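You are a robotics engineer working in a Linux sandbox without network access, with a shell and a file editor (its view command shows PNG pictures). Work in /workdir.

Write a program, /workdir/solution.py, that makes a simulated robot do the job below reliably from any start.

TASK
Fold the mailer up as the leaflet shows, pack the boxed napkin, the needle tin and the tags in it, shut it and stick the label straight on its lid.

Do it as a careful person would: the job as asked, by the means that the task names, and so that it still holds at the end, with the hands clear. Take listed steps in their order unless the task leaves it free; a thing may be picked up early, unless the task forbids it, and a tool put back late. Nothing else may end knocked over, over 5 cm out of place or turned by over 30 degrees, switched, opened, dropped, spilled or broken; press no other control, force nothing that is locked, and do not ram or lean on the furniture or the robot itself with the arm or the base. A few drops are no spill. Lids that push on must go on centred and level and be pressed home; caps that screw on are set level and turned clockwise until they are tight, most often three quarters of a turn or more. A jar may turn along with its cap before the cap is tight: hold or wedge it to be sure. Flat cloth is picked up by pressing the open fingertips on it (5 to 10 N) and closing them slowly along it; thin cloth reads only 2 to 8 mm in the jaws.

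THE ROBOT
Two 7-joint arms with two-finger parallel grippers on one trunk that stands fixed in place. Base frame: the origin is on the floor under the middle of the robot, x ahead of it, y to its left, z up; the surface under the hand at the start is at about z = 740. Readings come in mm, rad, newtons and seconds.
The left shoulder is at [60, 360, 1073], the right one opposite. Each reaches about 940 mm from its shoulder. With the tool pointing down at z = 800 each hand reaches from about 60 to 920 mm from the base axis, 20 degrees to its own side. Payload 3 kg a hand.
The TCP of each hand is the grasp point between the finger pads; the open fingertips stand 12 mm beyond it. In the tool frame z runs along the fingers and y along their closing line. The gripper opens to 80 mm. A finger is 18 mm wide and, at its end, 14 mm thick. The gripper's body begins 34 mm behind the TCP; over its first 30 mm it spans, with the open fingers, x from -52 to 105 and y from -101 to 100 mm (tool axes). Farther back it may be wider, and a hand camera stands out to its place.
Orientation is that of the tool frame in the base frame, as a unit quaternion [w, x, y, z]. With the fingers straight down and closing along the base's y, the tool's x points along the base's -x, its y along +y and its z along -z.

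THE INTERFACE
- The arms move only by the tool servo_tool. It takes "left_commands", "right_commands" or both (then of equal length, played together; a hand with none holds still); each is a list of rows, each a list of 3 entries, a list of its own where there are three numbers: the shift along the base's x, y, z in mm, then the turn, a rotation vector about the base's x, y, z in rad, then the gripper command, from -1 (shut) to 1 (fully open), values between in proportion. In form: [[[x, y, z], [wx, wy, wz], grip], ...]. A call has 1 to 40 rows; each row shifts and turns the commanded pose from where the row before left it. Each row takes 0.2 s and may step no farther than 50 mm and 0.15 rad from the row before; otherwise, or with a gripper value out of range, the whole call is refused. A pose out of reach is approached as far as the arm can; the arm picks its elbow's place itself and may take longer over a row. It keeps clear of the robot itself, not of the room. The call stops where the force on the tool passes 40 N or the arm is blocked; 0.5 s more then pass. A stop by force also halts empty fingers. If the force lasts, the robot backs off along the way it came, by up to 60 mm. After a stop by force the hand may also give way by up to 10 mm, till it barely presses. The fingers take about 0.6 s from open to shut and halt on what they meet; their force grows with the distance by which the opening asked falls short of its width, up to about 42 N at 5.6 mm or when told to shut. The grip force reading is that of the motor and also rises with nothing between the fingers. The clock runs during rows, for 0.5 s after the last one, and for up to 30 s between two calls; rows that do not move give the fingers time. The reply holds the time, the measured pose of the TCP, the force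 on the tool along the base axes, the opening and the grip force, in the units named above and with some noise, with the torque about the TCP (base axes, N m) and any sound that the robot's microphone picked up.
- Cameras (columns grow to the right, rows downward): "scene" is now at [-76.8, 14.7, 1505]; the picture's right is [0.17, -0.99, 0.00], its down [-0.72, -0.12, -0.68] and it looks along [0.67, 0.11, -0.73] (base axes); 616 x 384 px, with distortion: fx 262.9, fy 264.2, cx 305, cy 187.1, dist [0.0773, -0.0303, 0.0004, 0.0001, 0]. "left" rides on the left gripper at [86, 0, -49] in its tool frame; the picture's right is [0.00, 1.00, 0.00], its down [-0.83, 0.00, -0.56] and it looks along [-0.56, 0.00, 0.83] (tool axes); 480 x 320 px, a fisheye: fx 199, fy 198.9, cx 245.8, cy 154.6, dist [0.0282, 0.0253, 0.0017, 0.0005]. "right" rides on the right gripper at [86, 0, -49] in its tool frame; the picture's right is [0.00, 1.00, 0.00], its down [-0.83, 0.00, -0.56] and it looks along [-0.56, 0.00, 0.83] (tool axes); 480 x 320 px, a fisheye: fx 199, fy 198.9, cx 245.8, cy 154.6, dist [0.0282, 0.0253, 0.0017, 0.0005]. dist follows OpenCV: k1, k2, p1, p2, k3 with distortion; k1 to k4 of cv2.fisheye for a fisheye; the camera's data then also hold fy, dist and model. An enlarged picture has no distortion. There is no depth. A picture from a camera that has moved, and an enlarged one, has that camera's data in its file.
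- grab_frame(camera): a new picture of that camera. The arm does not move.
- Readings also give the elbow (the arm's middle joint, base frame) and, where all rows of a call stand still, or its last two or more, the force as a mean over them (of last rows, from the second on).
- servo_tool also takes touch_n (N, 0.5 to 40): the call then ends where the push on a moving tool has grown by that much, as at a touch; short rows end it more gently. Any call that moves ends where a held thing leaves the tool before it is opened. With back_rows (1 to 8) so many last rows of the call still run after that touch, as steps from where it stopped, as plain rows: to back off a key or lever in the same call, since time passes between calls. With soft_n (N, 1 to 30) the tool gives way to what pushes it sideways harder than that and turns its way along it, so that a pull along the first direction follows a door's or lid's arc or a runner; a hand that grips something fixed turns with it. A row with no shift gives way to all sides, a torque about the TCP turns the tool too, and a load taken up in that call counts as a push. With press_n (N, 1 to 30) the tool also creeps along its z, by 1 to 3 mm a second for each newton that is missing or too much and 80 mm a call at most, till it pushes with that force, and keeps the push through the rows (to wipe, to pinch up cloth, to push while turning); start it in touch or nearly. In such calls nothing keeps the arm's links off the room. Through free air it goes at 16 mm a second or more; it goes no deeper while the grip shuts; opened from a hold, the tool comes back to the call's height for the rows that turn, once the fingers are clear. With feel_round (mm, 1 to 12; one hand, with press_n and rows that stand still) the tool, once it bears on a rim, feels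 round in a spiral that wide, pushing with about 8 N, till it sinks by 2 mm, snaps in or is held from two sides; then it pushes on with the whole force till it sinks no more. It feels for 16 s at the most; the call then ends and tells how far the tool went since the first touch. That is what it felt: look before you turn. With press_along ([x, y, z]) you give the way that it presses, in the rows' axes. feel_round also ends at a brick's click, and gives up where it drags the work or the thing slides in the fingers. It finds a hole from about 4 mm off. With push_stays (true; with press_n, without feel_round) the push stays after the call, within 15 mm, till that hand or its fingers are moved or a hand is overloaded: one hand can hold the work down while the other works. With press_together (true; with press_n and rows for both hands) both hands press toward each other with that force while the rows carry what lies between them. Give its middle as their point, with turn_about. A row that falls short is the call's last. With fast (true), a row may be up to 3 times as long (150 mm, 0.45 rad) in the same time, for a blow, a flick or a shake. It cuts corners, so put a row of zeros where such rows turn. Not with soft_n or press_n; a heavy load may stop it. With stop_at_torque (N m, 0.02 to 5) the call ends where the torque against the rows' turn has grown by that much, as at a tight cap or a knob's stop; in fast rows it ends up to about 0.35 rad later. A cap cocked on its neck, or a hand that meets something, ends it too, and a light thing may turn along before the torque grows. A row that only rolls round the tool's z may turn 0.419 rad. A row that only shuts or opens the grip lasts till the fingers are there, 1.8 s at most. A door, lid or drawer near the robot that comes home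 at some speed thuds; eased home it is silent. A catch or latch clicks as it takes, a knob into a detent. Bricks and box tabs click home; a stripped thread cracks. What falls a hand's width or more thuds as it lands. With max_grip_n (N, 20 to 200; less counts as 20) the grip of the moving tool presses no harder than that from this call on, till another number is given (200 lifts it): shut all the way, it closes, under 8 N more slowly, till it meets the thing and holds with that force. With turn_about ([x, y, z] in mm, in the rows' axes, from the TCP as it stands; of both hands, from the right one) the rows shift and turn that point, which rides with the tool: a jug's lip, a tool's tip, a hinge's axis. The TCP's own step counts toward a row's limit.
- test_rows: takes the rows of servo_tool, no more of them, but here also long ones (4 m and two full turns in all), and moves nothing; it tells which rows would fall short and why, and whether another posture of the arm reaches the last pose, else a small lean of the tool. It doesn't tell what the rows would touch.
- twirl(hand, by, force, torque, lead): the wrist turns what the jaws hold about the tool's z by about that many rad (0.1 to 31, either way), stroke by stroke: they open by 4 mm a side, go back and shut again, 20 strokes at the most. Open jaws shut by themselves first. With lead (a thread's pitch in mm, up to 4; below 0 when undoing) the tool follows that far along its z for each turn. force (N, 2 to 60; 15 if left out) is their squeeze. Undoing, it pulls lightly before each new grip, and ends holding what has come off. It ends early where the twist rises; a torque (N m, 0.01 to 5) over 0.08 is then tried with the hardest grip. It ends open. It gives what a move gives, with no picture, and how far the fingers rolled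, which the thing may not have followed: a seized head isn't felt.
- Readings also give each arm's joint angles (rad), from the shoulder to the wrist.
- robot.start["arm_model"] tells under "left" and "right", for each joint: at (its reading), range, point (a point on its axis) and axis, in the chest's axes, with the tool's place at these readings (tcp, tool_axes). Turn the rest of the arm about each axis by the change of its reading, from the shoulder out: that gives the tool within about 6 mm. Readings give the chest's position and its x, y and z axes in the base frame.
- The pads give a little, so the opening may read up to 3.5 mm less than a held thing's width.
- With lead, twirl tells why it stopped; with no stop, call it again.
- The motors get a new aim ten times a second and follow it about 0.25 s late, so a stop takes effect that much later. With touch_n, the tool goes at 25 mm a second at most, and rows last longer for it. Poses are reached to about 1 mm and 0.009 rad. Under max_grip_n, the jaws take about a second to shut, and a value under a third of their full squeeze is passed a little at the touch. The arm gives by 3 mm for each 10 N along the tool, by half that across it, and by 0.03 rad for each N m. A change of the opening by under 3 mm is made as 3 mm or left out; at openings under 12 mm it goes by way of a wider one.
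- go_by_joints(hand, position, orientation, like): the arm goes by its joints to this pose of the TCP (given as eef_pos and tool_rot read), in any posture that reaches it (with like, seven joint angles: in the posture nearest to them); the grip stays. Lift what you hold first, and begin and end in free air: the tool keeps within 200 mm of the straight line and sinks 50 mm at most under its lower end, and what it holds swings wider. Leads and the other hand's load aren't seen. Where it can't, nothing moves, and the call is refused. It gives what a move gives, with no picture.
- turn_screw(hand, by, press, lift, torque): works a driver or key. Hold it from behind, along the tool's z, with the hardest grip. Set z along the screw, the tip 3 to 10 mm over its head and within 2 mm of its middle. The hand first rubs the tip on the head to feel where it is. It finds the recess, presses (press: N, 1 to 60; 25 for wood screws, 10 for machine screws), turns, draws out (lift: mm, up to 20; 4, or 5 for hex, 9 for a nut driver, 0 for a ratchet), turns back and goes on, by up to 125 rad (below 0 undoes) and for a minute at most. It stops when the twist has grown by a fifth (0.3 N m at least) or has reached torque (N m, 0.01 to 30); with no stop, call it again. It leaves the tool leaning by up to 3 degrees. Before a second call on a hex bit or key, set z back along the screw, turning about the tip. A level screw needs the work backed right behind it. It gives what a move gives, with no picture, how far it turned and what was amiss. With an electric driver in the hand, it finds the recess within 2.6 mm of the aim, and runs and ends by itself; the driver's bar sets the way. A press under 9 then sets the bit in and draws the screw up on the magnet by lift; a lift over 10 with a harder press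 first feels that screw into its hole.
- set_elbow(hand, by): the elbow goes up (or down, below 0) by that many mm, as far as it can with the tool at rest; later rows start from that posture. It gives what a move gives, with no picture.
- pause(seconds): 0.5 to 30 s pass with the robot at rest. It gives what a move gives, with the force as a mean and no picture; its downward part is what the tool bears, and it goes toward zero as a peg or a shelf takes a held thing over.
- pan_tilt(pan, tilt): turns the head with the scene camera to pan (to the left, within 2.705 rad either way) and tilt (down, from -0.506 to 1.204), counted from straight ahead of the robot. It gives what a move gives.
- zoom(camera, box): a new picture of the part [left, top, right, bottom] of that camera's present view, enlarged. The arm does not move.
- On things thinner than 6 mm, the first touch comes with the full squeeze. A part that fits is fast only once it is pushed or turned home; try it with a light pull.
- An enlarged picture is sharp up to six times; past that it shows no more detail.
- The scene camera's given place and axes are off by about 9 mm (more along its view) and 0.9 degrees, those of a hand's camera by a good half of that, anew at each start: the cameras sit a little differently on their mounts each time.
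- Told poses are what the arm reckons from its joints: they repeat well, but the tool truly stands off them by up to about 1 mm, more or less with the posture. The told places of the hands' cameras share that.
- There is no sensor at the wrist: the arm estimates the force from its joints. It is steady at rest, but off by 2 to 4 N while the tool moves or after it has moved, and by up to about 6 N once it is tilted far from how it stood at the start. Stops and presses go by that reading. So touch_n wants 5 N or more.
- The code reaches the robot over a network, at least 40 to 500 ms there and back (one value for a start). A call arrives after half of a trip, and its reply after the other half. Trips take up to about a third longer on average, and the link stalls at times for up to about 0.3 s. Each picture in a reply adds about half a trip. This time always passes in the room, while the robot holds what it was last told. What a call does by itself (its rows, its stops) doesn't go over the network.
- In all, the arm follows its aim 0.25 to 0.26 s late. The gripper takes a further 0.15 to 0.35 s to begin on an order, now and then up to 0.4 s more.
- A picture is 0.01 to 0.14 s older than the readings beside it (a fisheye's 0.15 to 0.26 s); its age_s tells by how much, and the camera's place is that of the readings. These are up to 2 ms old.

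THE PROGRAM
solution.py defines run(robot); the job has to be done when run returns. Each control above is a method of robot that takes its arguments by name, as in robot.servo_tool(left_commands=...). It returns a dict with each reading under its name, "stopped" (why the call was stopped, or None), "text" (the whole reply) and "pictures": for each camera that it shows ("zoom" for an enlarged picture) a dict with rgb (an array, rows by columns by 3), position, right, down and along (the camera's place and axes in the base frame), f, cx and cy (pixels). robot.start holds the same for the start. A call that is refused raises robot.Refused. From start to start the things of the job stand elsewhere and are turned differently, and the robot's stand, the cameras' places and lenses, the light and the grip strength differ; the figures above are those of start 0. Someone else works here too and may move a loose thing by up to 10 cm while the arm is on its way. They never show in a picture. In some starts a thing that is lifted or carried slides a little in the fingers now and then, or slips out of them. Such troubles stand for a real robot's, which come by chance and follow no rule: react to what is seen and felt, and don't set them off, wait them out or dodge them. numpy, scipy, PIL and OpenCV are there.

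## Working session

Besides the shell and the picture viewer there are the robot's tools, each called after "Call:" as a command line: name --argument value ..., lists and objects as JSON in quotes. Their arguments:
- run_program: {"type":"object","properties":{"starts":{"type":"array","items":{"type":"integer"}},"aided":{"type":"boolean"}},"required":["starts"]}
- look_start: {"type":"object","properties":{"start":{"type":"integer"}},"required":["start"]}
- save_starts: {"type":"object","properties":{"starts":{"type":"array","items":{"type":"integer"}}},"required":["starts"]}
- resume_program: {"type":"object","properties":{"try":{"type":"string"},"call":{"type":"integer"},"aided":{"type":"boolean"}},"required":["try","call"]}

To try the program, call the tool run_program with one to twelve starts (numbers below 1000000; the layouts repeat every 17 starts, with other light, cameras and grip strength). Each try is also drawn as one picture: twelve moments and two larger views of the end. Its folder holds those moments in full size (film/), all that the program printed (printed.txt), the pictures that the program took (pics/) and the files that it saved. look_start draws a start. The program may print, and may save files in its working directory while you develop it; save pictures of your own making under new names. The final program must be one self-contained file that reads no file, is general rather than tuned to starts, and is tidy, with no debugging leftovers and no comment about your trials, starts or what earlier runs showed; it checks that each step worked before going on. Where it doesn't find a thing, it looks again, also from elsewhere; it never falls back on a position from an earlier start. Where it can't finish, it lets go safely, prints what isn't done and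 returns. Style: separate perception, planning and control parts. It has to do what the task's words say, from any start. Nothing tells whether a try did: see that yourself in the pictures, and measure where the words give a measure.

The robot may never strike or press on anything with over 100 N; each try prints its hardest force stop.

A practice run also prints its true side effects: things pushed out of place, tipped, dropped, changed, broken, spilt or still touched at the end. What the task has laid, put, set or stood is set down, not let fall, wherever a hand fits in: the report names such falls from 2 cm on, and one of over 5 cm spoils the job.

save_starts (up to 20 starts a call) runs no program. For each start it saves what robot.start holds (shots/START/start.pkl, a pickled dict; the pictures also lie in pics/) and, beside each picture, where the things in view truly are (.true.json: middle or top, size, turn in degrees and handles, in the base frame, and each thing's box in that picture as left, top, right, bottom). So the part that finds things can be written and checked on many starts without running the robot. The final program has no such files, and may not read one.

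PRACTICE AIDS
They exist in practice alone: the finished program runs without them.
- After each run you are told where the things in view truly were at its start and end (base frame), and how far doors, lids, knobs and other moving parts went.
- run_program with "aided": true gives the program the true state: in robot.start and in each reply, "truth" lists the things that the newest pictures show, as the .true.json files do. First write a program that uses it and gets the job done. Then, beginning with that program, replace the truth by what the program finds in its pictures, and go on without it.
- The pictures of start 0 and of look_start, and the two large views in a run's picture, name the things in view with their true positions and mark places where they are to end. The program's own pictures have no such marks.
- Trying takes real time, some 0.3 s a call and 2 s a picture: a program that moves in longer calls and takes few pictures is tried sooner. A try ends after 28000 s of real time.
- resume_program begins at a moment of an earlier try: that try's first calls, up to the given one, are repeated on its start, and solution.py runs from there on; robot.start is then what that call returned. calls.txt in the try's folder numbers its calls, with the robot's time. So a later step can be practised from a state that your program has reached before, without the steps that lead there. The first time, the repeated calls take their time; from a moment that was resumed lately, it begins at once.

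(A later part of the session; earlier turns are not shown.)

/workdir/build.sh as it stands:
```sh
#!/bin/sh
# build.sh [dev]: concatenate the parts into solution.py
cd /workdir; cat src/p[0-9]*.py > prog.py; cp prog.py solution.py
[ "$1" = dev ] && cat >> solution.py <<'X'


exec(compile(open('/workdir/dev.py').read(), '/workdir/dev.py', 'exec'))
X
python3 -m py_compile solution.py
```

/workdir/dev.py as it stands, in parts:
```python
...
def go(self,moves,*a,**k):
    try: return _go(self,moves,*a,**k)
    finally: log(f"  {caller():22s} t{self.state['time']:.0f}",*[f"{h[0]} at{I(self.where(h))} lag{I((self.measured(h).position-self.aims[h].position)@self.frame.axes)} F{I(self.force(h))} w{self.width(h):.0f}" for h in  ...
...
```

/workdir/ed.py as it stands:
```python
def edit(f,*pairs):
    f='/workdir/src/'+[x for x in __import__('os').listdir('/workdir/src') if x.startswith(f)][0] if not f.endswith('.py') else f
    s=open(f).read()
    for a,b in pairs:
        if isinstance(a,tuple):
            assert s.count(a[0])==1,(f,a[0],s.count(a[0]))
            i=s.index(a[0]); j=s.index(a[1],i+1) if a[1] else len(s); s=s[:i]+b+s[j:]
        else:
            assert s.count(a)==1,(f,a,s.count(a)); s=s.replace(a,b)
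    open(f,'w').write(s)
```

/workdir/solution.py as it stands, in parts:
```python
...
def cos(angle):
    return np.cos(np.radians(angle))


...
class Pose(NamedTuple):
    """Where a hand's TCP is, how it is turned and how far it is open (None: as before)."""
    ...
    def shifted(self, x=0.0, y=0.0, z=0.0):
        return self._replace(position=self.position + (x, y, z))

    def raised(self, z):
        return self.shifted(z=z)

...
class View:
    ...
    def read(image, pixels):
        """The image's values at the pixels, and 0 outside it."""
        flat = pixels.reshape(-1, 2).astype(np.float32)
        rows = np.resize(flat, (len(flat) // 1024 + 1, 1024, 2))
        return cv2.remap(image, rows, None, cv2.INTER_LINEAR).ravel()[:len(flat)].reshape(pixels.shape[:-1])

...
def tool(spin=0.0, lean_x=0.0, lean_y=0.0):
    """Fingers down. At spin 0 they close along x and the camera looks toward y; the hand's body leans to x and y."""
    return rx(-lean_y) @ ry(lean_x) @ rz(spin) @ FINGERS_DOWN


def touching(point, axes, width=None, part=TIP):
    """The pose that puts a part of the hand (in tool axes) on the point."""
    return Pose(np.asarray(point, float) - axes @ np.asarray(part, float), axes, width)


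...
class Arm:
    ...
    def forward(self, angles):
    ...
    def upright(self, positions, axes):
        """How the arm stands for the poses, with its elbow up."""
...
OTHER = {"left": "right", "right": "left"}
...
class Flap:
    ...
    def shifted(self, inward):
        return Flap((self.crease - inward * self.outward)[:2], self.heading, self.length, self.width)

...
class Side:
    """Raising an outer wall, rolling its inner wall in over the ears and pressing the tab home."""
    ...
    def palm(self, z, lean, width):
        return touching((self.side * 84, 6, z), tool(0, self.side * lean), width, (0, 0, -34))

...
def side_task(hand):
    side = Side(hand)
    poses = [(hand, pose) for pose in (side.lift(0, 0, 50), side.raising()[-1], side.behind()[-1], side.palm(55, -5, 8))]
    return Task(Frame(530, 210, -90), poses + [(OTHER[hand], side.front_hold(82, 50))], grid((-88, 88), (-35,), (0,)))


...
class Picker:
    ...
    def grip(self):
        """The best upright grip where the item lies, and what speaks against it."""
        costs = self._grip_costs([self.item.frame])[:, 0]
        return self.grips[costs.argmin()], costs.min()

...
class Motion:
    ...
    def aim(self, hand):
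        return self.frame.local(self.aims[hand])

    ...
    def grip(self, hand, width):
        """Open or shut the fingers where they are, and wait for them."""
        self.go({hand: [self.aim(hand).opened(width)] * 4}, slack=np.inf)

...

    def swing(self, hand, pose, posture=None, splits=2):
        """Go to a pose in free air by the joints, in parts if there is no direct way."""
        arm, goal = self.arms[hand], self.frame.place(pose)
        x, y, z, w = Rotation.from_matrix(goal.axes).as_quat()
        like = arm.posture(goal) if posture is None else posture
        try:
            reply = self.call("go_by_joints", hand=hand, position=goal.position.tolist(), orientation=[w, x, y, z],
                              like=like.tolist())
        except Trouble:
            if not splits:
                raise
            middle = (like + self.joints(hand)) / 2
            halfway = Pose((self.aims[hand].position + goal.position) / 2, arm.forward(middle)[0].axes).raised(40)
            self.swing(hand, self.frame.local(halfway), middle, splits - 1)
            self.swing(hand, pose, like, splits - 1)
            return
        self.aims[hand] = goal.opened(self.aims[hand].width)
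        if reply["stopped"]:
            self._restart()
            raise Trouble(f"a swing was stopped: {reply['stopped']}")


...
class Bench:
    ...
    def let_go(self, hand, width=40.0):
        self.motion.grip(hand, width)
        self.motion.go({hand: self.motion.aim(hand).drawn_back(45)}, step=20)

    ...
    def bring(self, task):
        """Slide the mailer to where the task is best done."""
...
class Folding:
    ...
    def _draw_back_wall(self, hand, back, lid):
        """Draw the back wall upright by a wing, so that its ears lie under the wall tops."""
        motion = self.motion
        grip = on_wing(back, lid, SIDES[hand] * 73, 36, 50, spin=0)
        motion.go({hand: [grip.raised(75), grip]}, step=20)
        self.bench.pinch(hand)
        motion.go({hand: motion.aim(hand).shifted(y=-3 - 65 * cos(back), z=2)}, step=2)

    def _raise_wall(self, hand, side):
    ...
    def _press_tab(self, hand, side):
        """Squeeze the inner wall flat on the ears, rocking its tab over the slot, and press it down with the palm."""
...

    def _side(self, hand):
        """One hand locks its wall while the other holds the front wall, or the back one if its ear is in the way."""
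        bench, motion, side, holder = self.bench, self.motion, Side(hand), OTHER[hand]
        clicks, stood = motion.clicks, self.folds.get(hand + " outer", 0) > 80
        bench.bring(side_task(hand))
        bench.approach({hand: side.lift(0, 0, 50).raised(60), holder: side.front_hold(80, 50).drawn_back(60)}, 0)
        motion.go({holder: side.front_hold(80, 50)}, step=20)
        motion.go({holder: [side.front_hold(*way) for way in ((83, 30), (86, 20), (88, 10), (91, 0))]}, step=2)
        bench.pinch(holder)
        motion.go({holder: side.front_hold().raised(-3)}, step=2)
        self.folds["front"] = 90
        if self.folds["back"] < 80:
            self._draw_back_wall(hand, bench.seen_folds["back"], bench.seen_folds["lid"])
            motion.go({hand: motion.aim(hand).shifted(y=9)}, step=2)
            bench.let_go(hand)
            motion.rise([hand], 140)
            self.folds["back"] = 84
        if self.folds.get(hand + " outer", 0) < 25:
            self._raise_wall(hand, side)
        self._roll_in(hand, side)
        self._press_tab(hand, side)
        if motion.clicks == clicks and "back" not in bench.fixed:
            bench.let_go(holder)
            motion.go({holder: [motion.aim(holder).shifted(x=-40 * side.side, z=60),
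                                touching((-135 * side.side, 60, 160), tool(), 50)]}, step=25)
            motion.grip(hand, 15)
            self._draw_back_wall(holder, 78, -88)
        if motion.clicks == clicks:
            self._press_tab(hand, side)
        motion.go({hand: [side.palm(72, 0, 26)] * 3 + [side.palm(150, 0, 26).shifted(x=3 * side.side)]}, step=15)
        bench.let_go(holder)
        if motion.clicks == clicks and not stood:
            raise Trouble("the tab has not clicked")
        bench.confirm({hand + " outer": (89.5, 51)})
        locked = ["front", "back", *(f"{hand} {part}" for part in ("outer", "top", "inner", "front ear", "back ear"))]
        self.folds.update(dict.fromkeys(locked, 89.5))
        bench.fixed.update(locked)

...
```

```bash
cd /workdir && python3 - <<'E'
from ed import edit
edit('p6',
 ('posture=None, splits=2)','posture=None, splits=3)'),
 ('''            halfway = Pose((self.aims[hand].position + goal.position) / 2, arm.forward(middle)[0].axes).raised(40)
''','''            halfway = arm.forward(middle)[0]
            halfway = halfway.raised(max(0, ((self.aims[hand].position + goal.position) / 2 - halfway.position)[2] + 20))
'''))
edit('p7',
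 ('''        motion.go({hand: motion.aim(hand).shifted(y=-3 - 65 * cos(back), z=2)}, step=2)
''','''        upright = motion.aim(hand).shifted(y=-65 * cos(back), z=2)
        motion.go({hand: [upright.shifted(y=-3), upright.shifted(y=2)]}, step=2)
'''),
 ('''shifted(y=9)}, step=2)''','''shifted(y=4)}, step=2)'''),
 (('''    def _side(self, hand):''','''        bench.bring(side_task(hand))'''),
'''    def _change_hold(self, hand, side):
        """The other hand goes over from the front wall to the back one."""
        motion, holder = self.motion, OTHER[hand]
        self.bench.let_go(holder)
        motion.go({holder: [motion.aim(holder).shifted(x=-40 * side.side, z=60),
                            touching((-135 * side.side, 60, 160), tool(), 50)]}, step=25)
        motion.grip(hand, 15)
        self._draw_back_wall(holder, 80, -88)

    def _lock(self, hand, side):
        """Press the tab till it clicks.

        The wall's top catches on an end wall that leans in, and on the ear of one that leans far out.
        So before each press the other hand eases its end wall along y, or changes its hold.
        """
        motion, holder, clicks = self.motion, OTHER[hand], self.motion.clicks
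        for ease in (-2.5, -2.5, 3.5) if "back" in self.bench.fixed else (-2.5, None, 3.5, -5):
            if ease:
                motion.go({holder: motion.aim(holder).shifted(y=ease)}, step=1)
            else:
                self._change_hold(hand, side)
            self._press_tab(hand, side)
            if motion.clicks > clicks:
                return

    def _side(self, hand):
        """One hand locks its wall while the other holds the front wall."""
        bench, motion, side, holder = self.bench, self.motion, Side(hand), OTHER[hand]
        clicks, stood = motion.clicks, self.folds.get(hand + " outer", 0) > 80
'''),
 (('''        self._press_tab(hand, side)
        if motion.clicks == clicks and "back"''','''        motion.go({hand: [side.palm(72, 0, 26)]'''),
'''        self._lock(hand, side)
'''))
E
sed -i "s/f\"{SHORT(k)}{T\[n\]\['now'\]:.0f}\"/f\"{SHORT(k)}{T[n]['now']:.{int(k in('front','back') and 86<T[n]['now']<93)}f}\"/" dev.py; grep -n "def angles" dev.py | cut -c1-200; ./build.sh dev; cat cfg.json; python3 -c "import ast;ast.parse(open('solution.py').read());ast.parse(open('dev.py').read())"
```

```text
16:def angles(all_=False): return ' '.join(f"{SHORT(k)}{T[n]['now']:.{int(k in('front','back') and 86<T[n]['now']<93)}f}" for k,n in NAMES.items() if n in T and (all_ or not B or len(B[0].fixed)<12 or
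{}
```

Call:
run_program --starts '[0,14,2,3]' --aided true

```text
start 0: the program ran to its end; ended at 1690 s after 944 calls; force stops 1, the hardest at 40 N; side effects: om label is still touched; picture: runs/098_start0/film.png
truly, at the start (base frame, mm): mailer middle [513.0, 305.0, 741.0], turned -132.0 degrees; boxed napkin middle [731.0, -139.0, 754.0], turned 103.0 degrees; mailer inside top [516.0, 302.0, 743.0], turned -132.0 degrees; needle tin middle [819.0, -171.0, 754.0], turned 96.0 degrees; tags middle [801.0, -77.0, 754.0], turned 105.0 degrees; label middle [637.0, -156.0, 821.0], turned 101.0 degrees; mailer left outer wall middle [594.0, 395.0, 741.0], turned to -0.0 degrees (shut 90.0, open 0.0); mailer left back ear middle [647.0, 329.0, 741.0], turned to 0.0 degrees (shut 90.0, open 0.0); mailer left wall top middle [618.0, 421.0, 741.0], turned to -0.0 degrees (shut 90.0, open 0.0); mailer left front ear middle [524.0, 440.0, 741.0], turned to -0.0 degrees (shut 90.0, open 0.0); mailer left inner wall middle [642.0, 447.0, 741.0], turned to -0.0 degrees (shut 90.0, open 0.0); mailer back wall middle [576.0, 248.0, 741.0], turned to -0.0 degrees (shut 90.0, open 0.0); label feeder middle [593.0, -165.0, 783.0], turned 101.0 degrees; mailer front wall middle [451.0, 360.0, 741.0], turned to 0.0 degrees (shut 90.0, open 0.0); mailer left lid wing middle [704.0, 268.0, 741.0], turned to 0.0 degrees (shut 90.0, open 0.0); mailer lid middle [637.0, 193.0, 741.0], turned to -0.0 degrees (shut 90.0, open 0.0)
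truly, at the end (base frame, mm): mailer middle [540.0, 201.0, 741.0], turned -65.0 degrees; label middle [460.0, -327.0, 997.0], turned -179.0 degrees; label feeder middle [592.0, -165.0, 783.0], turned 101.0 degrees; mailer left wall top middle [503.0, 278.0, 807.0], turned to 75.7 degrees (shut 90.0, open 0.0); mailer left outer wall middle [502.0, 281.0, 774.0], turned to 89.7 degrees (shut 90.0, open 0.0); mailer left lid wing middle [509.0, 271.0, 782.0], turned to 90.7 degrees (shut 90.0, open 0.0); mailer left inner wall middle [505.0, 274.0, 777.0], turned to 103.5 degrees (shut 90.0, open 0.0); mailer left front ear middle [477.0, 265.0, 773.0], turned to 89.5 degrees (shut 90.0, open 0.0); order board middle [687.0, -147.0, 743.0], turned 101.0 degrees; mailer lid middle [541.0, 201.0, 806.0], turned to 90.6 degrees (shut 90.0, open 0.0)
truly, parts that move: mailer left outer wall turns from 90 (shut) to 0 (open) degrees: -0 at the start, -2 to 90.4 on the way, 89.7 at the end; mailer left back ear turns from 90 (shut) to 0 (open) degrees: 0 at the start, -32.4 to 150.2 on the way, 89.5 at the end; mailer left wall top turns from 90 (shut) to 0 (open) degrees: -0 at the start, -1 to 80.1 on the way, 75.7 at the end; mailer left front ear turns from 90 (shut) to 0 (open) degrees: -0 at the start, -48.6 to 158 on the way, 89.5 at the end; mailer left inner wall turns from 90 (shut) to 0 (open) degrees: -0 at the start, -25.3 to 154.3 on the way, 103.5 at the end; mailer back wall turns from 90 (shut) to 0 (open) degrees: -0 at the start, -0.1 to 149.3 on the way, 90.3 at the end; mailer front wall turns from 90 (shut) to 0 (open) degrees: 0 at the start, 0 to 153.4 on the way, 89.8 at the end; mailer left lid wing turns from 90 (shut) to 0 (open) degrees: 0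 at the start, 0 to 168.7 on the way, 90.7 at the end
Trying to fold the right ears in: a hand was held back.
Trying to lock the right wall: the tab has not clicked.
Trying to set the box ready: the mailer does not look as it should.
Trying to lay the label on the lid: go_by_joints was refused: it found no way there; nothing moved.
Trying to lay the label on the lid: go_by_joints was refused: it found no way there; nothing moved.
Trying to lay the label on the lid: go_by_joints was refused: it found no way there; nothing moved.
Trying to lay the label on the lid: go_by_joints was refused: it found no way there; nothing moved.
FAILED lay_label
end r2124 F89.8 B90.3 L91 T89 lo90 lt76 li104 lfe90 lbe90 lw91 ro90 rt76 ri103 rfe90 rbe90 rw90  napkin(3,0,11)y1.0 le tin(0,-2,27)y0.0 tags(0,-1,43)y1.0

start 14: the program ran to its end; ended at 1347 s after 816 calls; force stops 0; side effects: om label is still touched; picture: runs/098_start14/film.png
truly, at the start (base frame, mm): mailer middle [555.0, 323.0, 741.0], turned -88.0 degrees; boxed napkin middle [770.0, -152.0, 754.0], turned 21.0 degrees; mailer inside top [559.0, 323.0, 743.0], turned -88.0 degrees; needle tin middle [750.0, -244.0, 754.0], turned 14.0 degrees; tags middle [841.0, -212.0, 754.0], turned 23.0 degrees; label middle [739.0, -62.0, 821.0], turned 19.0 degrees; label feeder middle [724.0, -19.0, 783.0], turned 19.0 degrees; mailer front wall middle [471.0, 320.0, 741.0], turned to -0.0 degrees (shut 90.0, open 0.0); order board middle [755.0, -110.0, 743.0], turned 19.0 degrees; mailer right front ear middle [477.0, 212.0, 741.0], turned to -0.0 degrees (shut 90.0, open 0.0); mailer right outer wall middle [560.0, 202.0, 741.0], turned to -0.0 degrees (shut 90.0, open 0.0); mailer left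 front ear middle [468.0, 427.0, 741.0], turned to -0.0 degrees (shut 90.0, open 0.0); mailer right wall top middle [561.0, 166.0, 741.0], turned to -0.0 degrees (shut 90.0, open 0.0); mailer right inner wall middle [562.0, 131.0, 741.0], turned to -0.0 degrees (shut 90.0, open 0.0); mailer left outer wall middle [550.0, 444.0, 741.0], turned to -0.0 degrees (shut 90.0, open 0.0); mailer back wall middle [639.0, 326.0, 741.0], turned to -0.0 degrees (shut 90.0, open 0.0)
truly, at the end (base frame, mm): mailer middle [549.0, 194.0, 741.0], turned -71.0 degrees; label middle [461.0, -330.0, 999.0], turned -180.0 degrees; mailer left wall top middle [521.0, 275.0, 807.0], turned to 90.3 degrees (shut 90.0, open 0.0); mailer left outer wall middle [520.0, 278.0, 774.0], turned to 89.6 degrees (shut 90.0, open 0.0); mailer left lid wing middle [526.0, 267.0, 782.0], turned to 92.0 degrees (shut 90.0, open 0.0); mailer left inner wall middle [523.0, 271.0, 775.0], turned to 89.0 degrees (shut 90.0, open 0.0); mailer lid middle [550.0, 195.0, 806.0], turned to 90.5 degrees (shut 90.0, open 0.0)
truly, parts that move: mailer front wall turns from 90 (shut) to 0 (open) degrees: -0 at the start, -0.2 to 152 on the way, 89.7 at the end; mailer right front ear turns from 90 (shut) to 0 (open) degrees: -0 at the start, -43.1 to 154.1 on the way, 89.5 at the end; mailer right outer wall turns from 90 (shut) to 0 (open) degrees: -0 at the start, -1.7 to 90.5 on the way, 89.7 at the end; mailer left front ear turns from 90 (shut) to 0 (open) degrees: -0 at the start, -43.1 to 155 on the way, 89.4 at the end; mailer right wall top turns from 90 (shut) to 0 (open) degrees: -0 at the start, -0.3 to 79.8 on the way, 77.5 at the end; mailer right inner wall turns from 90 (shut) to 0 (open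) degrees: -0 at the start, -27.4 to 154.5 on the way, 101.7 at the end; mailer left outer wall turns from 90 (shut) to 0 (open) degrees: -0 at the start, -3.7 to 90.5 on the way, 89.6 at the end; mailer back wall turns from 90 (shut) to 0 (open) degrees: -0 at the start, -0.1 to 153.2 on the way, 90.4 at the end
Trying to crease the left inner wall: the mailer does not look as it should.
Trying to lay the label on the lid: go_by_joints was refused: it found no way there; nothing moved.
Trying to lay the label on the lid: go_by_joints was refused: it found no way there; nothing moved.
Trying to lay the label on the lid: go_by_joints was refused: it found no way there; nothing moved.
Trying to lay the label on the lid: go_by_joints was refused: it found no way there; nothing moved.
FAILED lay_label
Trying to get the hands clear: go_by_joints was refused: it found no way there; nothing moved.
end r1723 F89.7 B90.4 L90 T89 lo90 lt90 li89 lfe89 lbe90 lw92 ro90 rt78 ri102 rfe90 rbe90 rw89  napkin(2,1,11)y-3.0 le tin(0,3,27)y1.0 tags(0,2,43)y1.0

start 2: the program ran to its end; ended at 1442 s after 863 calls; force stops 1, the hardest at 40 N; side effects: none; picture: runs/098_start2/film.png
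truly, at the start (base frame, mm): mailer middle [549.0, 282.0, 741.0], turned -97.0 degrees; boxed napkin middle [702.0, -109.0, 754.0], turned 179.0 degrees; mailer inside top [553.0, 282.0, 743.0], turned -97.0 degrees; needle tin middle [754.0, -31.0, 754.0], turned 172.0 degrees; tags middle [658.0, -27.0, 754.0], turned -179.0 degrees; label middle [698.0, -204.0, 821.0], turned 177.0 degrees; label feeder middle [696.0, -250.0, 783.0], turned 177.0 degrees; mailer left outer wall middle [564.0, 403.0, 741.0], turned to -0.0 degrees (shut 90.0, open 0.0); mailer front wall middle [466.0, 292.0, 741.0], turned to 0.0 degrees (shut 90.0, open 0.0); mailer left front ear middle [480.0, 399.0, 741.0], turned to -0.0 degrees (shut 90.0, open 0.0); mailer back wall middle [633.0, 272.0, 741.0], turned to -0.0 degrees (shut 90.0, open 0.0); mailer left back ear middle [644.0, 379.0, 741.0], turned to 0.0 degrees (shut 90.0, open 0.0); mailer left wall top middle [568.0, 438.0, 741.0], turned to -0.0 degrees (shut 90.0, open 0.0); order board middle [700.0, -154.0, 743.0], turned 177.0 degrees; mailer left inner wall middle [572.0, 473.0, 741.0], turned to -0.0 degrees (shut 90.0, open 0.0); mailer right outer wall middle [535.0, 162.0, 741.0], turned to -0.0 degrees (shut 90.0, open 0.0)
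truly, at the end (base frame, mm): mailer middle [519.0, 213.0, 741.0], turned -90.0 degrees; label middle [521.0, 195.0, 806.0], turned -91.0 degrees; mailer left wall top middle [519.0, 298.0, 807.0], turned to 82.1 degrees (shut 90.0, open 0.0); label feeder middle [696.0, -250.0, 783.0], turned 177.0 degrees; mailer left outer wall middle [519.0, 301.0, 774.0], turned to 89.6 degrees (shut 90.0, open 0.0); mailer left inner wall middle [519.0, 294.0, 776.0], turned to 97.2 degrees (shut 90.0, open 0.0); mailer left lid wing middle [520.0, 290.0, 780.0], turned to 89.1 degrees (shut 90.0, open 0.0); order board middle [700.0, -154.0, 743.0], turned 177.0 degrees; mailer lid middle [519.0, 213.0, 804.0], turned to 91.5 degrees (shut 90.0, open 0.0); mailer front wall middle [467.0, 213.0, 774.0], turned to 89.2 degrees (shut 90.0, open 0.0); mailer tuck flap middle [470.0, 213.0, 773.0], turned to 88.1 degrees (shut 90.0, open 0.0)
truly, parts that move: mailer left outer wall turns from 90 (shut) to 0 (open) degrees: -0 at the start, -2.6 to 90.4 on the way, 89.6 at the end; mailer front wall turns from 90 (shut) to 0 (open) degrees: 0 at the start, 0 to 154.4 on the way, 89.2 at the end; mailer left front ear turns from 90 (shut) to 0 (open) degrees: -0 at the start, -51.8 to 161.8 on the way, 89.5 at the end; mailer back wall turns from 90 (shut) to 0 (open) degrees: -0 at the start, -0.1 to 150.6 on the way, 91.1 at the end; mailer left back ear turns from 90 (shut) to 0 (open) degrees: 0 at the start, -38.1 to 151.1 on the way, 89.5 at the end; mailer left wall top turns from 90 (shut) to 0 (open) degrees: -0 at the start, -0.4 to 85.2 on the way, 82.1 at the end; mailer left inner wall turns from 90 (shut) to 0 (open) degrees: -0 at the start, -26.5 to 154.4 on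 the way, 97.2 at the end; mailer right outer wall turns from 90 (shut) to 0 (open) degrees: -0 at the start, -0.5 to 90.5 on the way, 89.7 at the end
Trying to pack the boxed napkin: the boxed napkin has left the fingers.
Trying to pack the needle tin: the needle tin has left the fingers.
end r1796 F89.2 B91.1 L92 T88 lo90 lt82 li97 lfe90 lbe90 lw89 ro90 rt78 ri101 rfe90 rbe90 rw90  napkin(6,2,11)y0.0 le tin(-1,2,27)y2.0 tags(2,0,43)y1.0 label(20,4,66)y-1.0t3

start 3: the program ran to its end; ended at 1355 s after 784 calls; force stops 0; side effects: om label is still touched; om label does not stay where it was left; picture: runs/098_start3/film.png
truly, at the start (base frame, mm): mailer middle [654.0, 202.0, 741.0], turned -67.0 degrees; boxed napkin middle [703.0, -327.0, 754.0], turned 69.0 degrees; mailer inside top [658.0, 203.0, 743.0], turned -67.0 degrees; needle tin middle [758.0, -403.0, 754.0], turned 62.0 degrees; tags middle [796.0, -314.0, 754.0], turned 71.0 degrees; label middle [616.0, -290.0, 821.0], turned 67.0 degrees; mailer front wall middle [577.0, 169.0, 741.0], turned to 0.0 degrees (shut 90.0, open 0.0); mailer right front ear middle [621.0, 71.0, 741.0], turned to -0.0 degrees (shut 90.0, open 0.0); mailer left front ear middle [536.0, 268.0, 741.0], turned to -0.0 degrees (shut 90.0, open 0.0); mailer right outer wall middle [702.0, 91.0, 741.0], turned to -0.0 degrees (shut 90.0, open 0.0); mailer right wall top middle [716.0, 58.0, 741.0], turned to -0.0 degrees (shut 90.0, open 0.0); mailer right inner wall middle [730.0, 25.0, 741.0], turned to -0.0 degrees (shut 90.0, open 0.0); mailer left outer wall middle [607.0, 313.0, 741.0], turned to -0.0 degrees (shut 90.0, open 0.0); mailer left wall top middle [593.0, 346.0, 741.0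], turned to -0.0 degrees (shut 90.0, open 0.0); mailer back wall middle [732.0, 235.0, 741.0], turned to -0.0 degrees (shut 90.0, open 0.0); mailer right back ear middle [773.0, 135.0, 741.0], turned to 0.0 degrees (shut 90.0, open 0.0)
truly, at the end (base frame, mm): mailer middle [540.0, 200.0, 741.0], turned -74.0 degrees; label middle [457.0, -326.0, 993.0], turned -180.0 degrees; label feeder middle [574.0, -272.0, 783.0], turned 67.0 degrees; order board middle [662.0, -309.0, 743.0], turned 67.0 degrees; mailer left wall top middle [517.0, 282.0, 807.0], turned to 80.8 degrees (shut 90.0, open 0.0); mailer left outer wall middle [516.0, 286.0, 774.0], turned to 89.6 degrees (shut 90.0, open 0.0); mailer left lid wing middle [521.0, 275.0, 782.0], turned to 89.1 degrees (shut 90.0, open 0.0); mailer left inner wall middle [518.0, 279.0, 776.0], turned to 98.5 degrees (shut 90.0, open 0.0); mailer lid middle [541.0, 201.0, 806.0], turned to 90.5 degrees (shut 90.0, open 0.0)
truly, parts that move: mailer front wall turns from 90 (shut) to 0 (open) degrees: 0 at the start, 0 to 151.6 on the way, 89.8 at the end; mailer right front ear turns from 90 (shut) to 0 (open) degrees: -0 at the start, -40.5 to 159.5 on the way, 89.9 at the end; mailer left front ear turns from 90 (shut) to 0 (open) degrees: -0 at the start, -40.5 to 158.9 on the way, 89.5 at the end; mailer right outer wall turns from 90 (shut) to 0 (open) degrees: -0 at the start, -1.9 to 90.5 on the way, 89.7 at the end; mailer right wall top turns from 90 (shut) to 0 (open) degrees: -0 at the start, -0.2 to 80.9 on the way, 78 at the end; mailer right inner wall turns from 90 (shut) to 0 (open) degrees: -0 at the start, -27.8 to 154.5 on the way, 101.2 at the end; mailer left outer wall turns from 90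 (shut) to 0 (open) degrees: -0 at the start, -4 to 90.4 on the way, 89.6 at the end; mailer left wall top turns from 90 (shut) to 0 (open) degrees: -0 at the start, -0.2 to 83 on the way, 80.8 at the end
Trying to lay the label on the lid: go_by_joints was refused: it found no way there; nothing moved.
Trying to lay the label on the lid: go_by_joints was refused: it found no way there; nothing moved.
Trying to lay the label on the lid: go_by_joints was refused: it found no way there; nothing moved.
Trying to lay the label on the lid: go_by_joints was refused: it found no way there; nothing moved.
FAILED lay_label
end r1721 F89.8 B90.4 L90 T89 lo90 lt81 li98 lfe90 lbe90 lw89 ro90 rt78 ri101 rfe90 rbe90 rw89  napkin(3,2,11)y-1.0 le tin(1,3,27)y0.0 tags(1,1,43)y0.0
```

```bash
cd /workdir; ls runs | tail -20; cat cfg.json; wc -l src/*; awk '/==== begin lay_label/{p=1} p' runs/098_start0/log.txt | cut -c1-300 | head -60
```

```text
086_start15
087_start15
088_start0
088_start10
089_start0
089_start10
090_start10
091_start10
092_start10
093_start10
094_start10
095_start0
095_start10
095_start9
096_start9
097_start0
098_start0
098_start14
098_start2
098_start3
{}
   255 src/p1_geometry.py
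   327 src/p2_perception.py
   132 src/p3_planning.py
   409 src/p4_moves.py
   173 src/p5_planner.py
   154 src/p6_control.py
   564 src/p7_job.py
   232 src/p8_rest.py
    80 src/p9_run.py
  2326 total
==== begin lay_label
  swing hover:1515 l t1586 (420,560,1032) [-0.5 -0.4  0.   2.6  0.   0.9 -0.5]
  swing hover:1515 r t1588 (574,-156,1002) [ 0.4  0.1 -0.   2.1  0.   0.9  0.4]
  hover:1517             t1589 r at(575,-156,250) lag(0,0,0) F(1,-1,1) w80 | rw90 napkin(3,0,11)y1.0 le tin(0,-2,27)y0.0 tags(0,-1,43)y1.0
  FIND _spot:1605 label (635,-155,100) score 0.83 err[-0.9 -2.1] yaw0.9 z81 0.0s
  FIND _spot:1606 label (635,-156,100) score 0.83 err[-0.8 -2.3] yaw0.9 z81 0.0s
  FIND _spot:1607 label (635,-156,100) score 0.83 err[-0.8 -2.3] yaw0.9 z81 0.0s
  swing hover:1515 r t1593 (635,-155,927) [ 0.4  0.4 -0.   2.   0.   0.8  0.3]
  hover:1517             t1595 r at(0,0,175) lag(0,0,0) F(-2,-1,0) w36 | rw90 napkin(3,0,11)y1.0 le tin(0,-2,27)y0.0 tags(0,-1,43)y1.0
  FIND still_there:1633 label (634,-155,100) score 0.81 err[-1.7 -2.5] yaw0.9 z81 0.0s
  _take_label:2180       t1598 r at(0,-1,220) lag(0,0,0) F(-2,-2,1) w36 | rw90 napkin(3,0,11)y1.0 le tin(0,-2,27)y0.0 tags(0,-1,43)y1.0
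  swing _swing:2171 r t1601 (708,-158,953) [-0.1  1.   0.3  1.   0.7  1.8  1.9]
  _take_label:2182       t1603 r at(-6,-62,83) lag(0,0,1) F(0,-1,-2) w36 | rw90 napkin(3,0,11)y1.0 le tin(0,-2,27)y0.0 tags(0,-1,43)y1.0
  _take_label:2183       t1606 r at(-6,-28,82) lag(0,0,1) F(-1,0,-4) w36 | rw90 napkin(3,0,11)y1.0 le tin(0,-2,27)y0.0 tags(0,-1,43)y1.0
  _take_label:2184       t1608 r at(-6,-27,93) lag(0,0,8) F(0,5,16) w1 | rw90 napkin(3,0,11)y1.0 le tin(0,-2,27)y0.0 tags(0,-1,43)y1.0
  _take_label:2185       t1611 r at(-6,-23,103) lag(0,0,0) F(0,0,-5) w0 | rw90 napkin(3,0,11)y1.0 le tin(0,-2,27)y0.0 tags(0,-1,43)y1.0
  _take_label:2187       t1613 r at(-7,-17,149) lag(0,0,0) F(-1,1,-3) w0 | rw90 napkin(3,0,11)y1.0 le tin(0,-2,27)y0.0 tags(0,-1,43)y1.0
  _take_label:2188       t1615 r at(-6,-17,208) lag(0,1,0) F(0,0,-2) w0 | rw90 napkin(3,0,11)y1.0 le tin(0,-2,27)y0.0 tags(0,-1,43)y1.0
  _line_up:2195          t1616 r at(373,-61,228) lag(0,0,0) F(1,0,-2) w0 | rw90 napkin(3,0,11)y1.0 le tin(0,-2,27)y0.0 tags(0,-1,43)y1.0
  TROUBLE ('go_by_joints was refused: it found no way there; nothing moved',) ['perform:2298', 'lay_label:2217', '_line_up:2196', '_swing:2171', 'swing:1436', 'call:1317'] F89.8 B90.3 L91 T89 lo90 lt76 li104 lfe90 lbe90 lw91 ro90 rt76 ri103 rfe90 rbe90 rw90
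  swing _swing:2171 r t1619 (590,-45,992) [ 0.6  0.7 -0.1  1.2 -0.1  1.8  0.7]
  swing _swing:2171 r t1622 (534,196,971) [ 1.2  0.9 -0.1  1.3 -1.   1.5 -0.1]
  _line_up:2197          t1623 r at(14,-3,136) lag(0,0,0) F(5,-1,2) w0 | L91 T89 lw91 rw90 napkin(3,0,11)y1.0 le tin(0,-2,27)y0.0 tags(0,-1,43)y1.0 label(18,19,114)y2.0t47
  TROUBLE ('go_by_joints was refused: it found no way there; nothing moved',) ['perform:2298', 'lay_label:2217', '_line_up:2198', 'swing:1436', 'call:1317'] F89.8 B90.3 L91 T89 lo90 lt76 li104 lfe90 lbe90 lw91 ro90 rt76 ri103 rfe90 rbe90 rw90
  swing _line_up:2198 l t1627 (527,490,986) [-0.3 -0.   0.1  2.3  0.   0.9  0.6]
  TROUBLE ('go_by_joints was refused: it found no way there; nothing moved',) ['perform:2298', 'lay_label:2217', '_line_up:2198', 'swing:1445', 'swing:1436', 'call:1317'] F89.8 B90.3 L91 T89 lo90 lt76 li104 lfe90 lbe90 lw91 ro90 rt76 ri103 rfe90 rbe90 rw90
  swing _line_up:2198 l t1629 (571,440,963) [-0.3  0.1  0.1  2.2 -0.   1.   1.2]
  TROUBLE ('go_by_joints was refused: it found no way there; nothing moved',) ['lay_label:2217', '_line_up:2198', 'swing:1445', 'swing:1445', 'swing:1436', 'call:1317'] F89.8 B90.3 L91 T89 lo90 lt76 li104 lfe90 lbe90 lw91 ro90 rt76 ri103 rfe90 rbe90 rw90
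  swing _line_up:2198 l t1630 (590,411,952) [-0.1  0.2  0.   2.1  0.   1.   1.4]
  TROUBLE ('go_by_joints was refused: it found no way there; nothing moved',) ['_line_up:2198', 'swing:1445', 'swing:1445', 'swing:1445', 'swing:1436', 'call:1317'] F89.8 B90.3 L91 T89 lo90 lt76 li104 lfe90 lbe90 lw91 ro90 rt76 ri103 rfe90 rbe90 rw90
  withdraw:1702          t1632 l at(-165,135,200) lag(0,0,0) F(-3,-3,1) w0 r at(14,-3,136) lag(0,0,0) F(5,-3,3) w0 | L91 T89 lw91 rw90 napkin(3,0,11)y1.0 le tin(0,-2,27)y0.0 tags(0,-1,43)y1.0 label(18,19,114)y2.0t47
  withdraw:1707          t1634 r at(14,-3,242) lag(0,0,-1) F(3,-2,1) w0 | L91 T89 lw91 rw90 napkin(3,0,11)y1.0 le tin(0,-2,27)y0.0 tags(0,-1,43)y1.0 label(18,19,219)y2.0t47
  swing _swing:2171 r t1635 (534,196,971) [ 1.2  0.9 -0.1  1.3 -1.   1.5 -0.1]
  _line_up:2197          t1637 r at(14,-3,136) lag(0,0,0) F(5,-1,3) w0 | L91 T89 lw91 rw90 napkin(3,0,11)y1.0 le tin(0,-2,27)y0.0 tags(0,-1,43)y1.0 label(18,19,114)y2.0t48
  TROUBLE ('go_by_joints was refused: it found no way there; nothing moved',) ['perform:2298', 'lay_label:2217', '_line_up:2198', 'swing:1436', 'call:1317'] F89.8 B90.3 L91 T89 lo90 lt76 li104 lfe90 lbe90 lw91 ro90 rt76 ri103 rfe90 rbe90 rw90
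  swing _line_up:2198 l t1639 (598,396,946) [-0.1  0.2  0.   2.1 -0.   1.   1.6]
  TROUBLE ('go_by_joints was refused: it found no way there; nothing moved',) ['perform:2298', 'lay_label:2217', '_line_up:2198', 'swing:1445', 'swing:1436', 'call:1317'] F89.8 B90.3 L91 T89 lo90 lt76 li104 lfe90 lbe90 lw91 ro90 rt76 ri103 rfe90 rbe90 rw90
  swing _line_up:2198 l t1640 (602,389,943) [-0.1  0.2  0.   2.1 -0.   1.   1.6]
  TROUBLE ('go_by_joints was refused: it found no way there; nothing moved',) ['lay_label:2217', '_line_up:2198', 'swing:1445', 'swing:1445', 'swing:1436', 'call:1317'] F89.8 B90.3 L91 T89 lo90 lt76 li104 lfe90 lbe90 lw91 ro90 rt76 ri103 rfe90 rbe90 rw90
  swing _line_up:2198 l t1641 (604,385,942) [-0.1  0.2  0.   2.1 -0.   1.   1.7]
  TROUBLE ('go_by_joints was refused: it found no way there; nothing moved',) ['_line_up:2198', 'swing:1445', 'swing:1445', 'swing:1445', 'swing:1436', 'call:1317'] F89.8 B90.3 L91 T89 lo90 lt76 li104 lfe90 lbe90 lw91 ro90 rt76 ri103 rfe90 rbe90 rw90
  withdraw:1702          t1643 l at(-136,137,190) lag(0,0,0) F(-3,-1,-2) w0 r at(14,-3,136) lag(0,0,0) F(4,-1,3) w0 | L91 T89 lw91 rw90 napkin(3,0,11)y1.0 le tin(0,-2,27)y0.0 tags(0,-1,43)y1.0 label(18,19,114)y2.0t47
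  withdraw:1707          t1645 r at(14,-3,242) lag(0,0,-1) F(4,-2,1) w0 | L91 T89 lw91 rw90 napkin(3,0,11)y1.0 le tin(0,-2,27)y0.0 tags(0,-1,43)y1.0 label(18,19,220)y2.0t47
  swing _swing:2171 r t1646 (534,196,971) [ 1.2  0.9 -0.1  1.3 -1.   1.5 -0.1]
  _line_up:2197          t1648 r at(14,-3,136) lag(0,0,0) F(4,-1,3) w0 | L91 T89 lw91 rw90 napkin(3,0,11)y1.0 le tin(0,-2,27)y0.0 tags(0,-1,43)y1.0 label(19,19,114)y2.0t48
  TROUBLE ('go_by_joints was refused: it found no way there; nothing moved',) ['perform:2298', 'lay_label:2217', '_line_up:2198', 'swing:1436', 'call:1317'] F89.8 B90.3 L91 T89 lo90 lt76 li104 lfe90 lbe90 lw91 ro90 rt76 ri103 rfe90 rbe90 rw90
  swing _line_up:2198 l t1650 (605,383,941) [-0.1  0.2  0.   2.1 -0.   1.   1.7]
  TROUBLE ('go_by_joints was refused: it found no way there; nothing moved',) ['perform:2298', 'lay_label:2217', '_line_up:2198', 'swing:1445', 'swing:1436', 'call:1317'] F89.8 B90.3 L91 T89 lo90 lt76 li104 lfe90 lbe90 lw91 ro90 rt76 ri103 rfe90 rbe90 rw90
  swing _line_up:2198 l t1651 (606,382,941) [-0.1  0.2  0.   2.1 -0.   1.   1.7]
  TROUBLE ('go_by_joints was refused: it found no way there; nothing moved',) ['lay_label:2217', '_line_up:2198', 'swing:1445', 'swing:1445', 'swing:1436', 'call:1317'] F89.8 B90.3 L91 T89 lo90 lt76 li104 lfe90 lbe90 lw91 ro90 rt76 ri103 rfe90 rbe90 rw90
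  swing _line_up:2198 l t1652 (606,382,941) [-0.1  0.2  0.   2.1 -0.   1.   1.7]
  TROUBLE ('go_by_joints was refused: it found no way there; nothing moved',) ['_line_up:2198', 'swing:1445', 'swing:1445', 'swing:1445', 'swing:1436', 'call:1317'] F89.8 B90.3 L91 T89 lo90 lt76 li104 lfe90 lbe90 lw91 ro90 rt76 ri103 rfe90 rbe90 rw90
  withdraw:1702          t1653 l at(-132,137,189) lag(0,0,0) F(0,-2,-2) w0 r at(14,-4,136) lag(0,0,0) F(4,-1,3) w0 | L91 T89 lw91 rw90 napkin(3,0,11)y1.0 le tin(0,-2,27)y0.0 tags(0,-1,43)y1.0 label(18,19,114)y2.0t47
  withdraw:1707          t1656 r at(14,-4,242) lag(0,0,-1) F(4,-1,1) w0 | L91 T89 lw91 rw90 napkin(3,0,11)y1.0 le tin(0,-2,27)y0.0 tags(0,-1,43)y1.0 label(19,19,219)y2.0t48
  swing _swing:2171 r t1657 (534,196,971) [ 1.2  0.9 -0.1  1.3 -1.   1.5 -0.1]
  _line_up:2197          t1659 r at(14,-3,137) lag(0,0,1) F(4,-1,3) w0 | L91 T89 lw91 rw90 napkin(3,0,11)y1.0 le tin(0,-2,27)y0.0 tags(0,-1,43)y1.0 label(18,19,114)y2.0t47
  TROUBLE ('go_by_joints was refused: it found no way there; nothing moved',) ['perform:2298', 'lay_label:2217', '_line_up:2198', 'swing:1436', 'call:1317'] F89.8 B90.3 L91 T89 lo90 lt76 li104 lfe90 lbe90 lw91 ro90 rt76 ri103 rfe90 rbe90 rw90
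  swing _line_up:2198 l t1660 (605,382,941) [-0.   0.2 -0.   2.1  0.   1.   1.7]
  TROUBLE ('go_by_joints was refused: it found no way there; nothing moved',) ['perform:2298', 'lay_label:2217', '_line_up:2198', 'swing:1445', 'swing:1436', 'call:1317'] F89.8 B90.3 L91 T89 lo90 lt76 li104 lfe90 lbe90 lw91 ro90 rt76 ri103 rfe90 rbe90 rw90
  swing _line_up:2198 l t1662 (606,382,941) [-0.   0.2 -0.   2.1  0.   1.   1.7]
```

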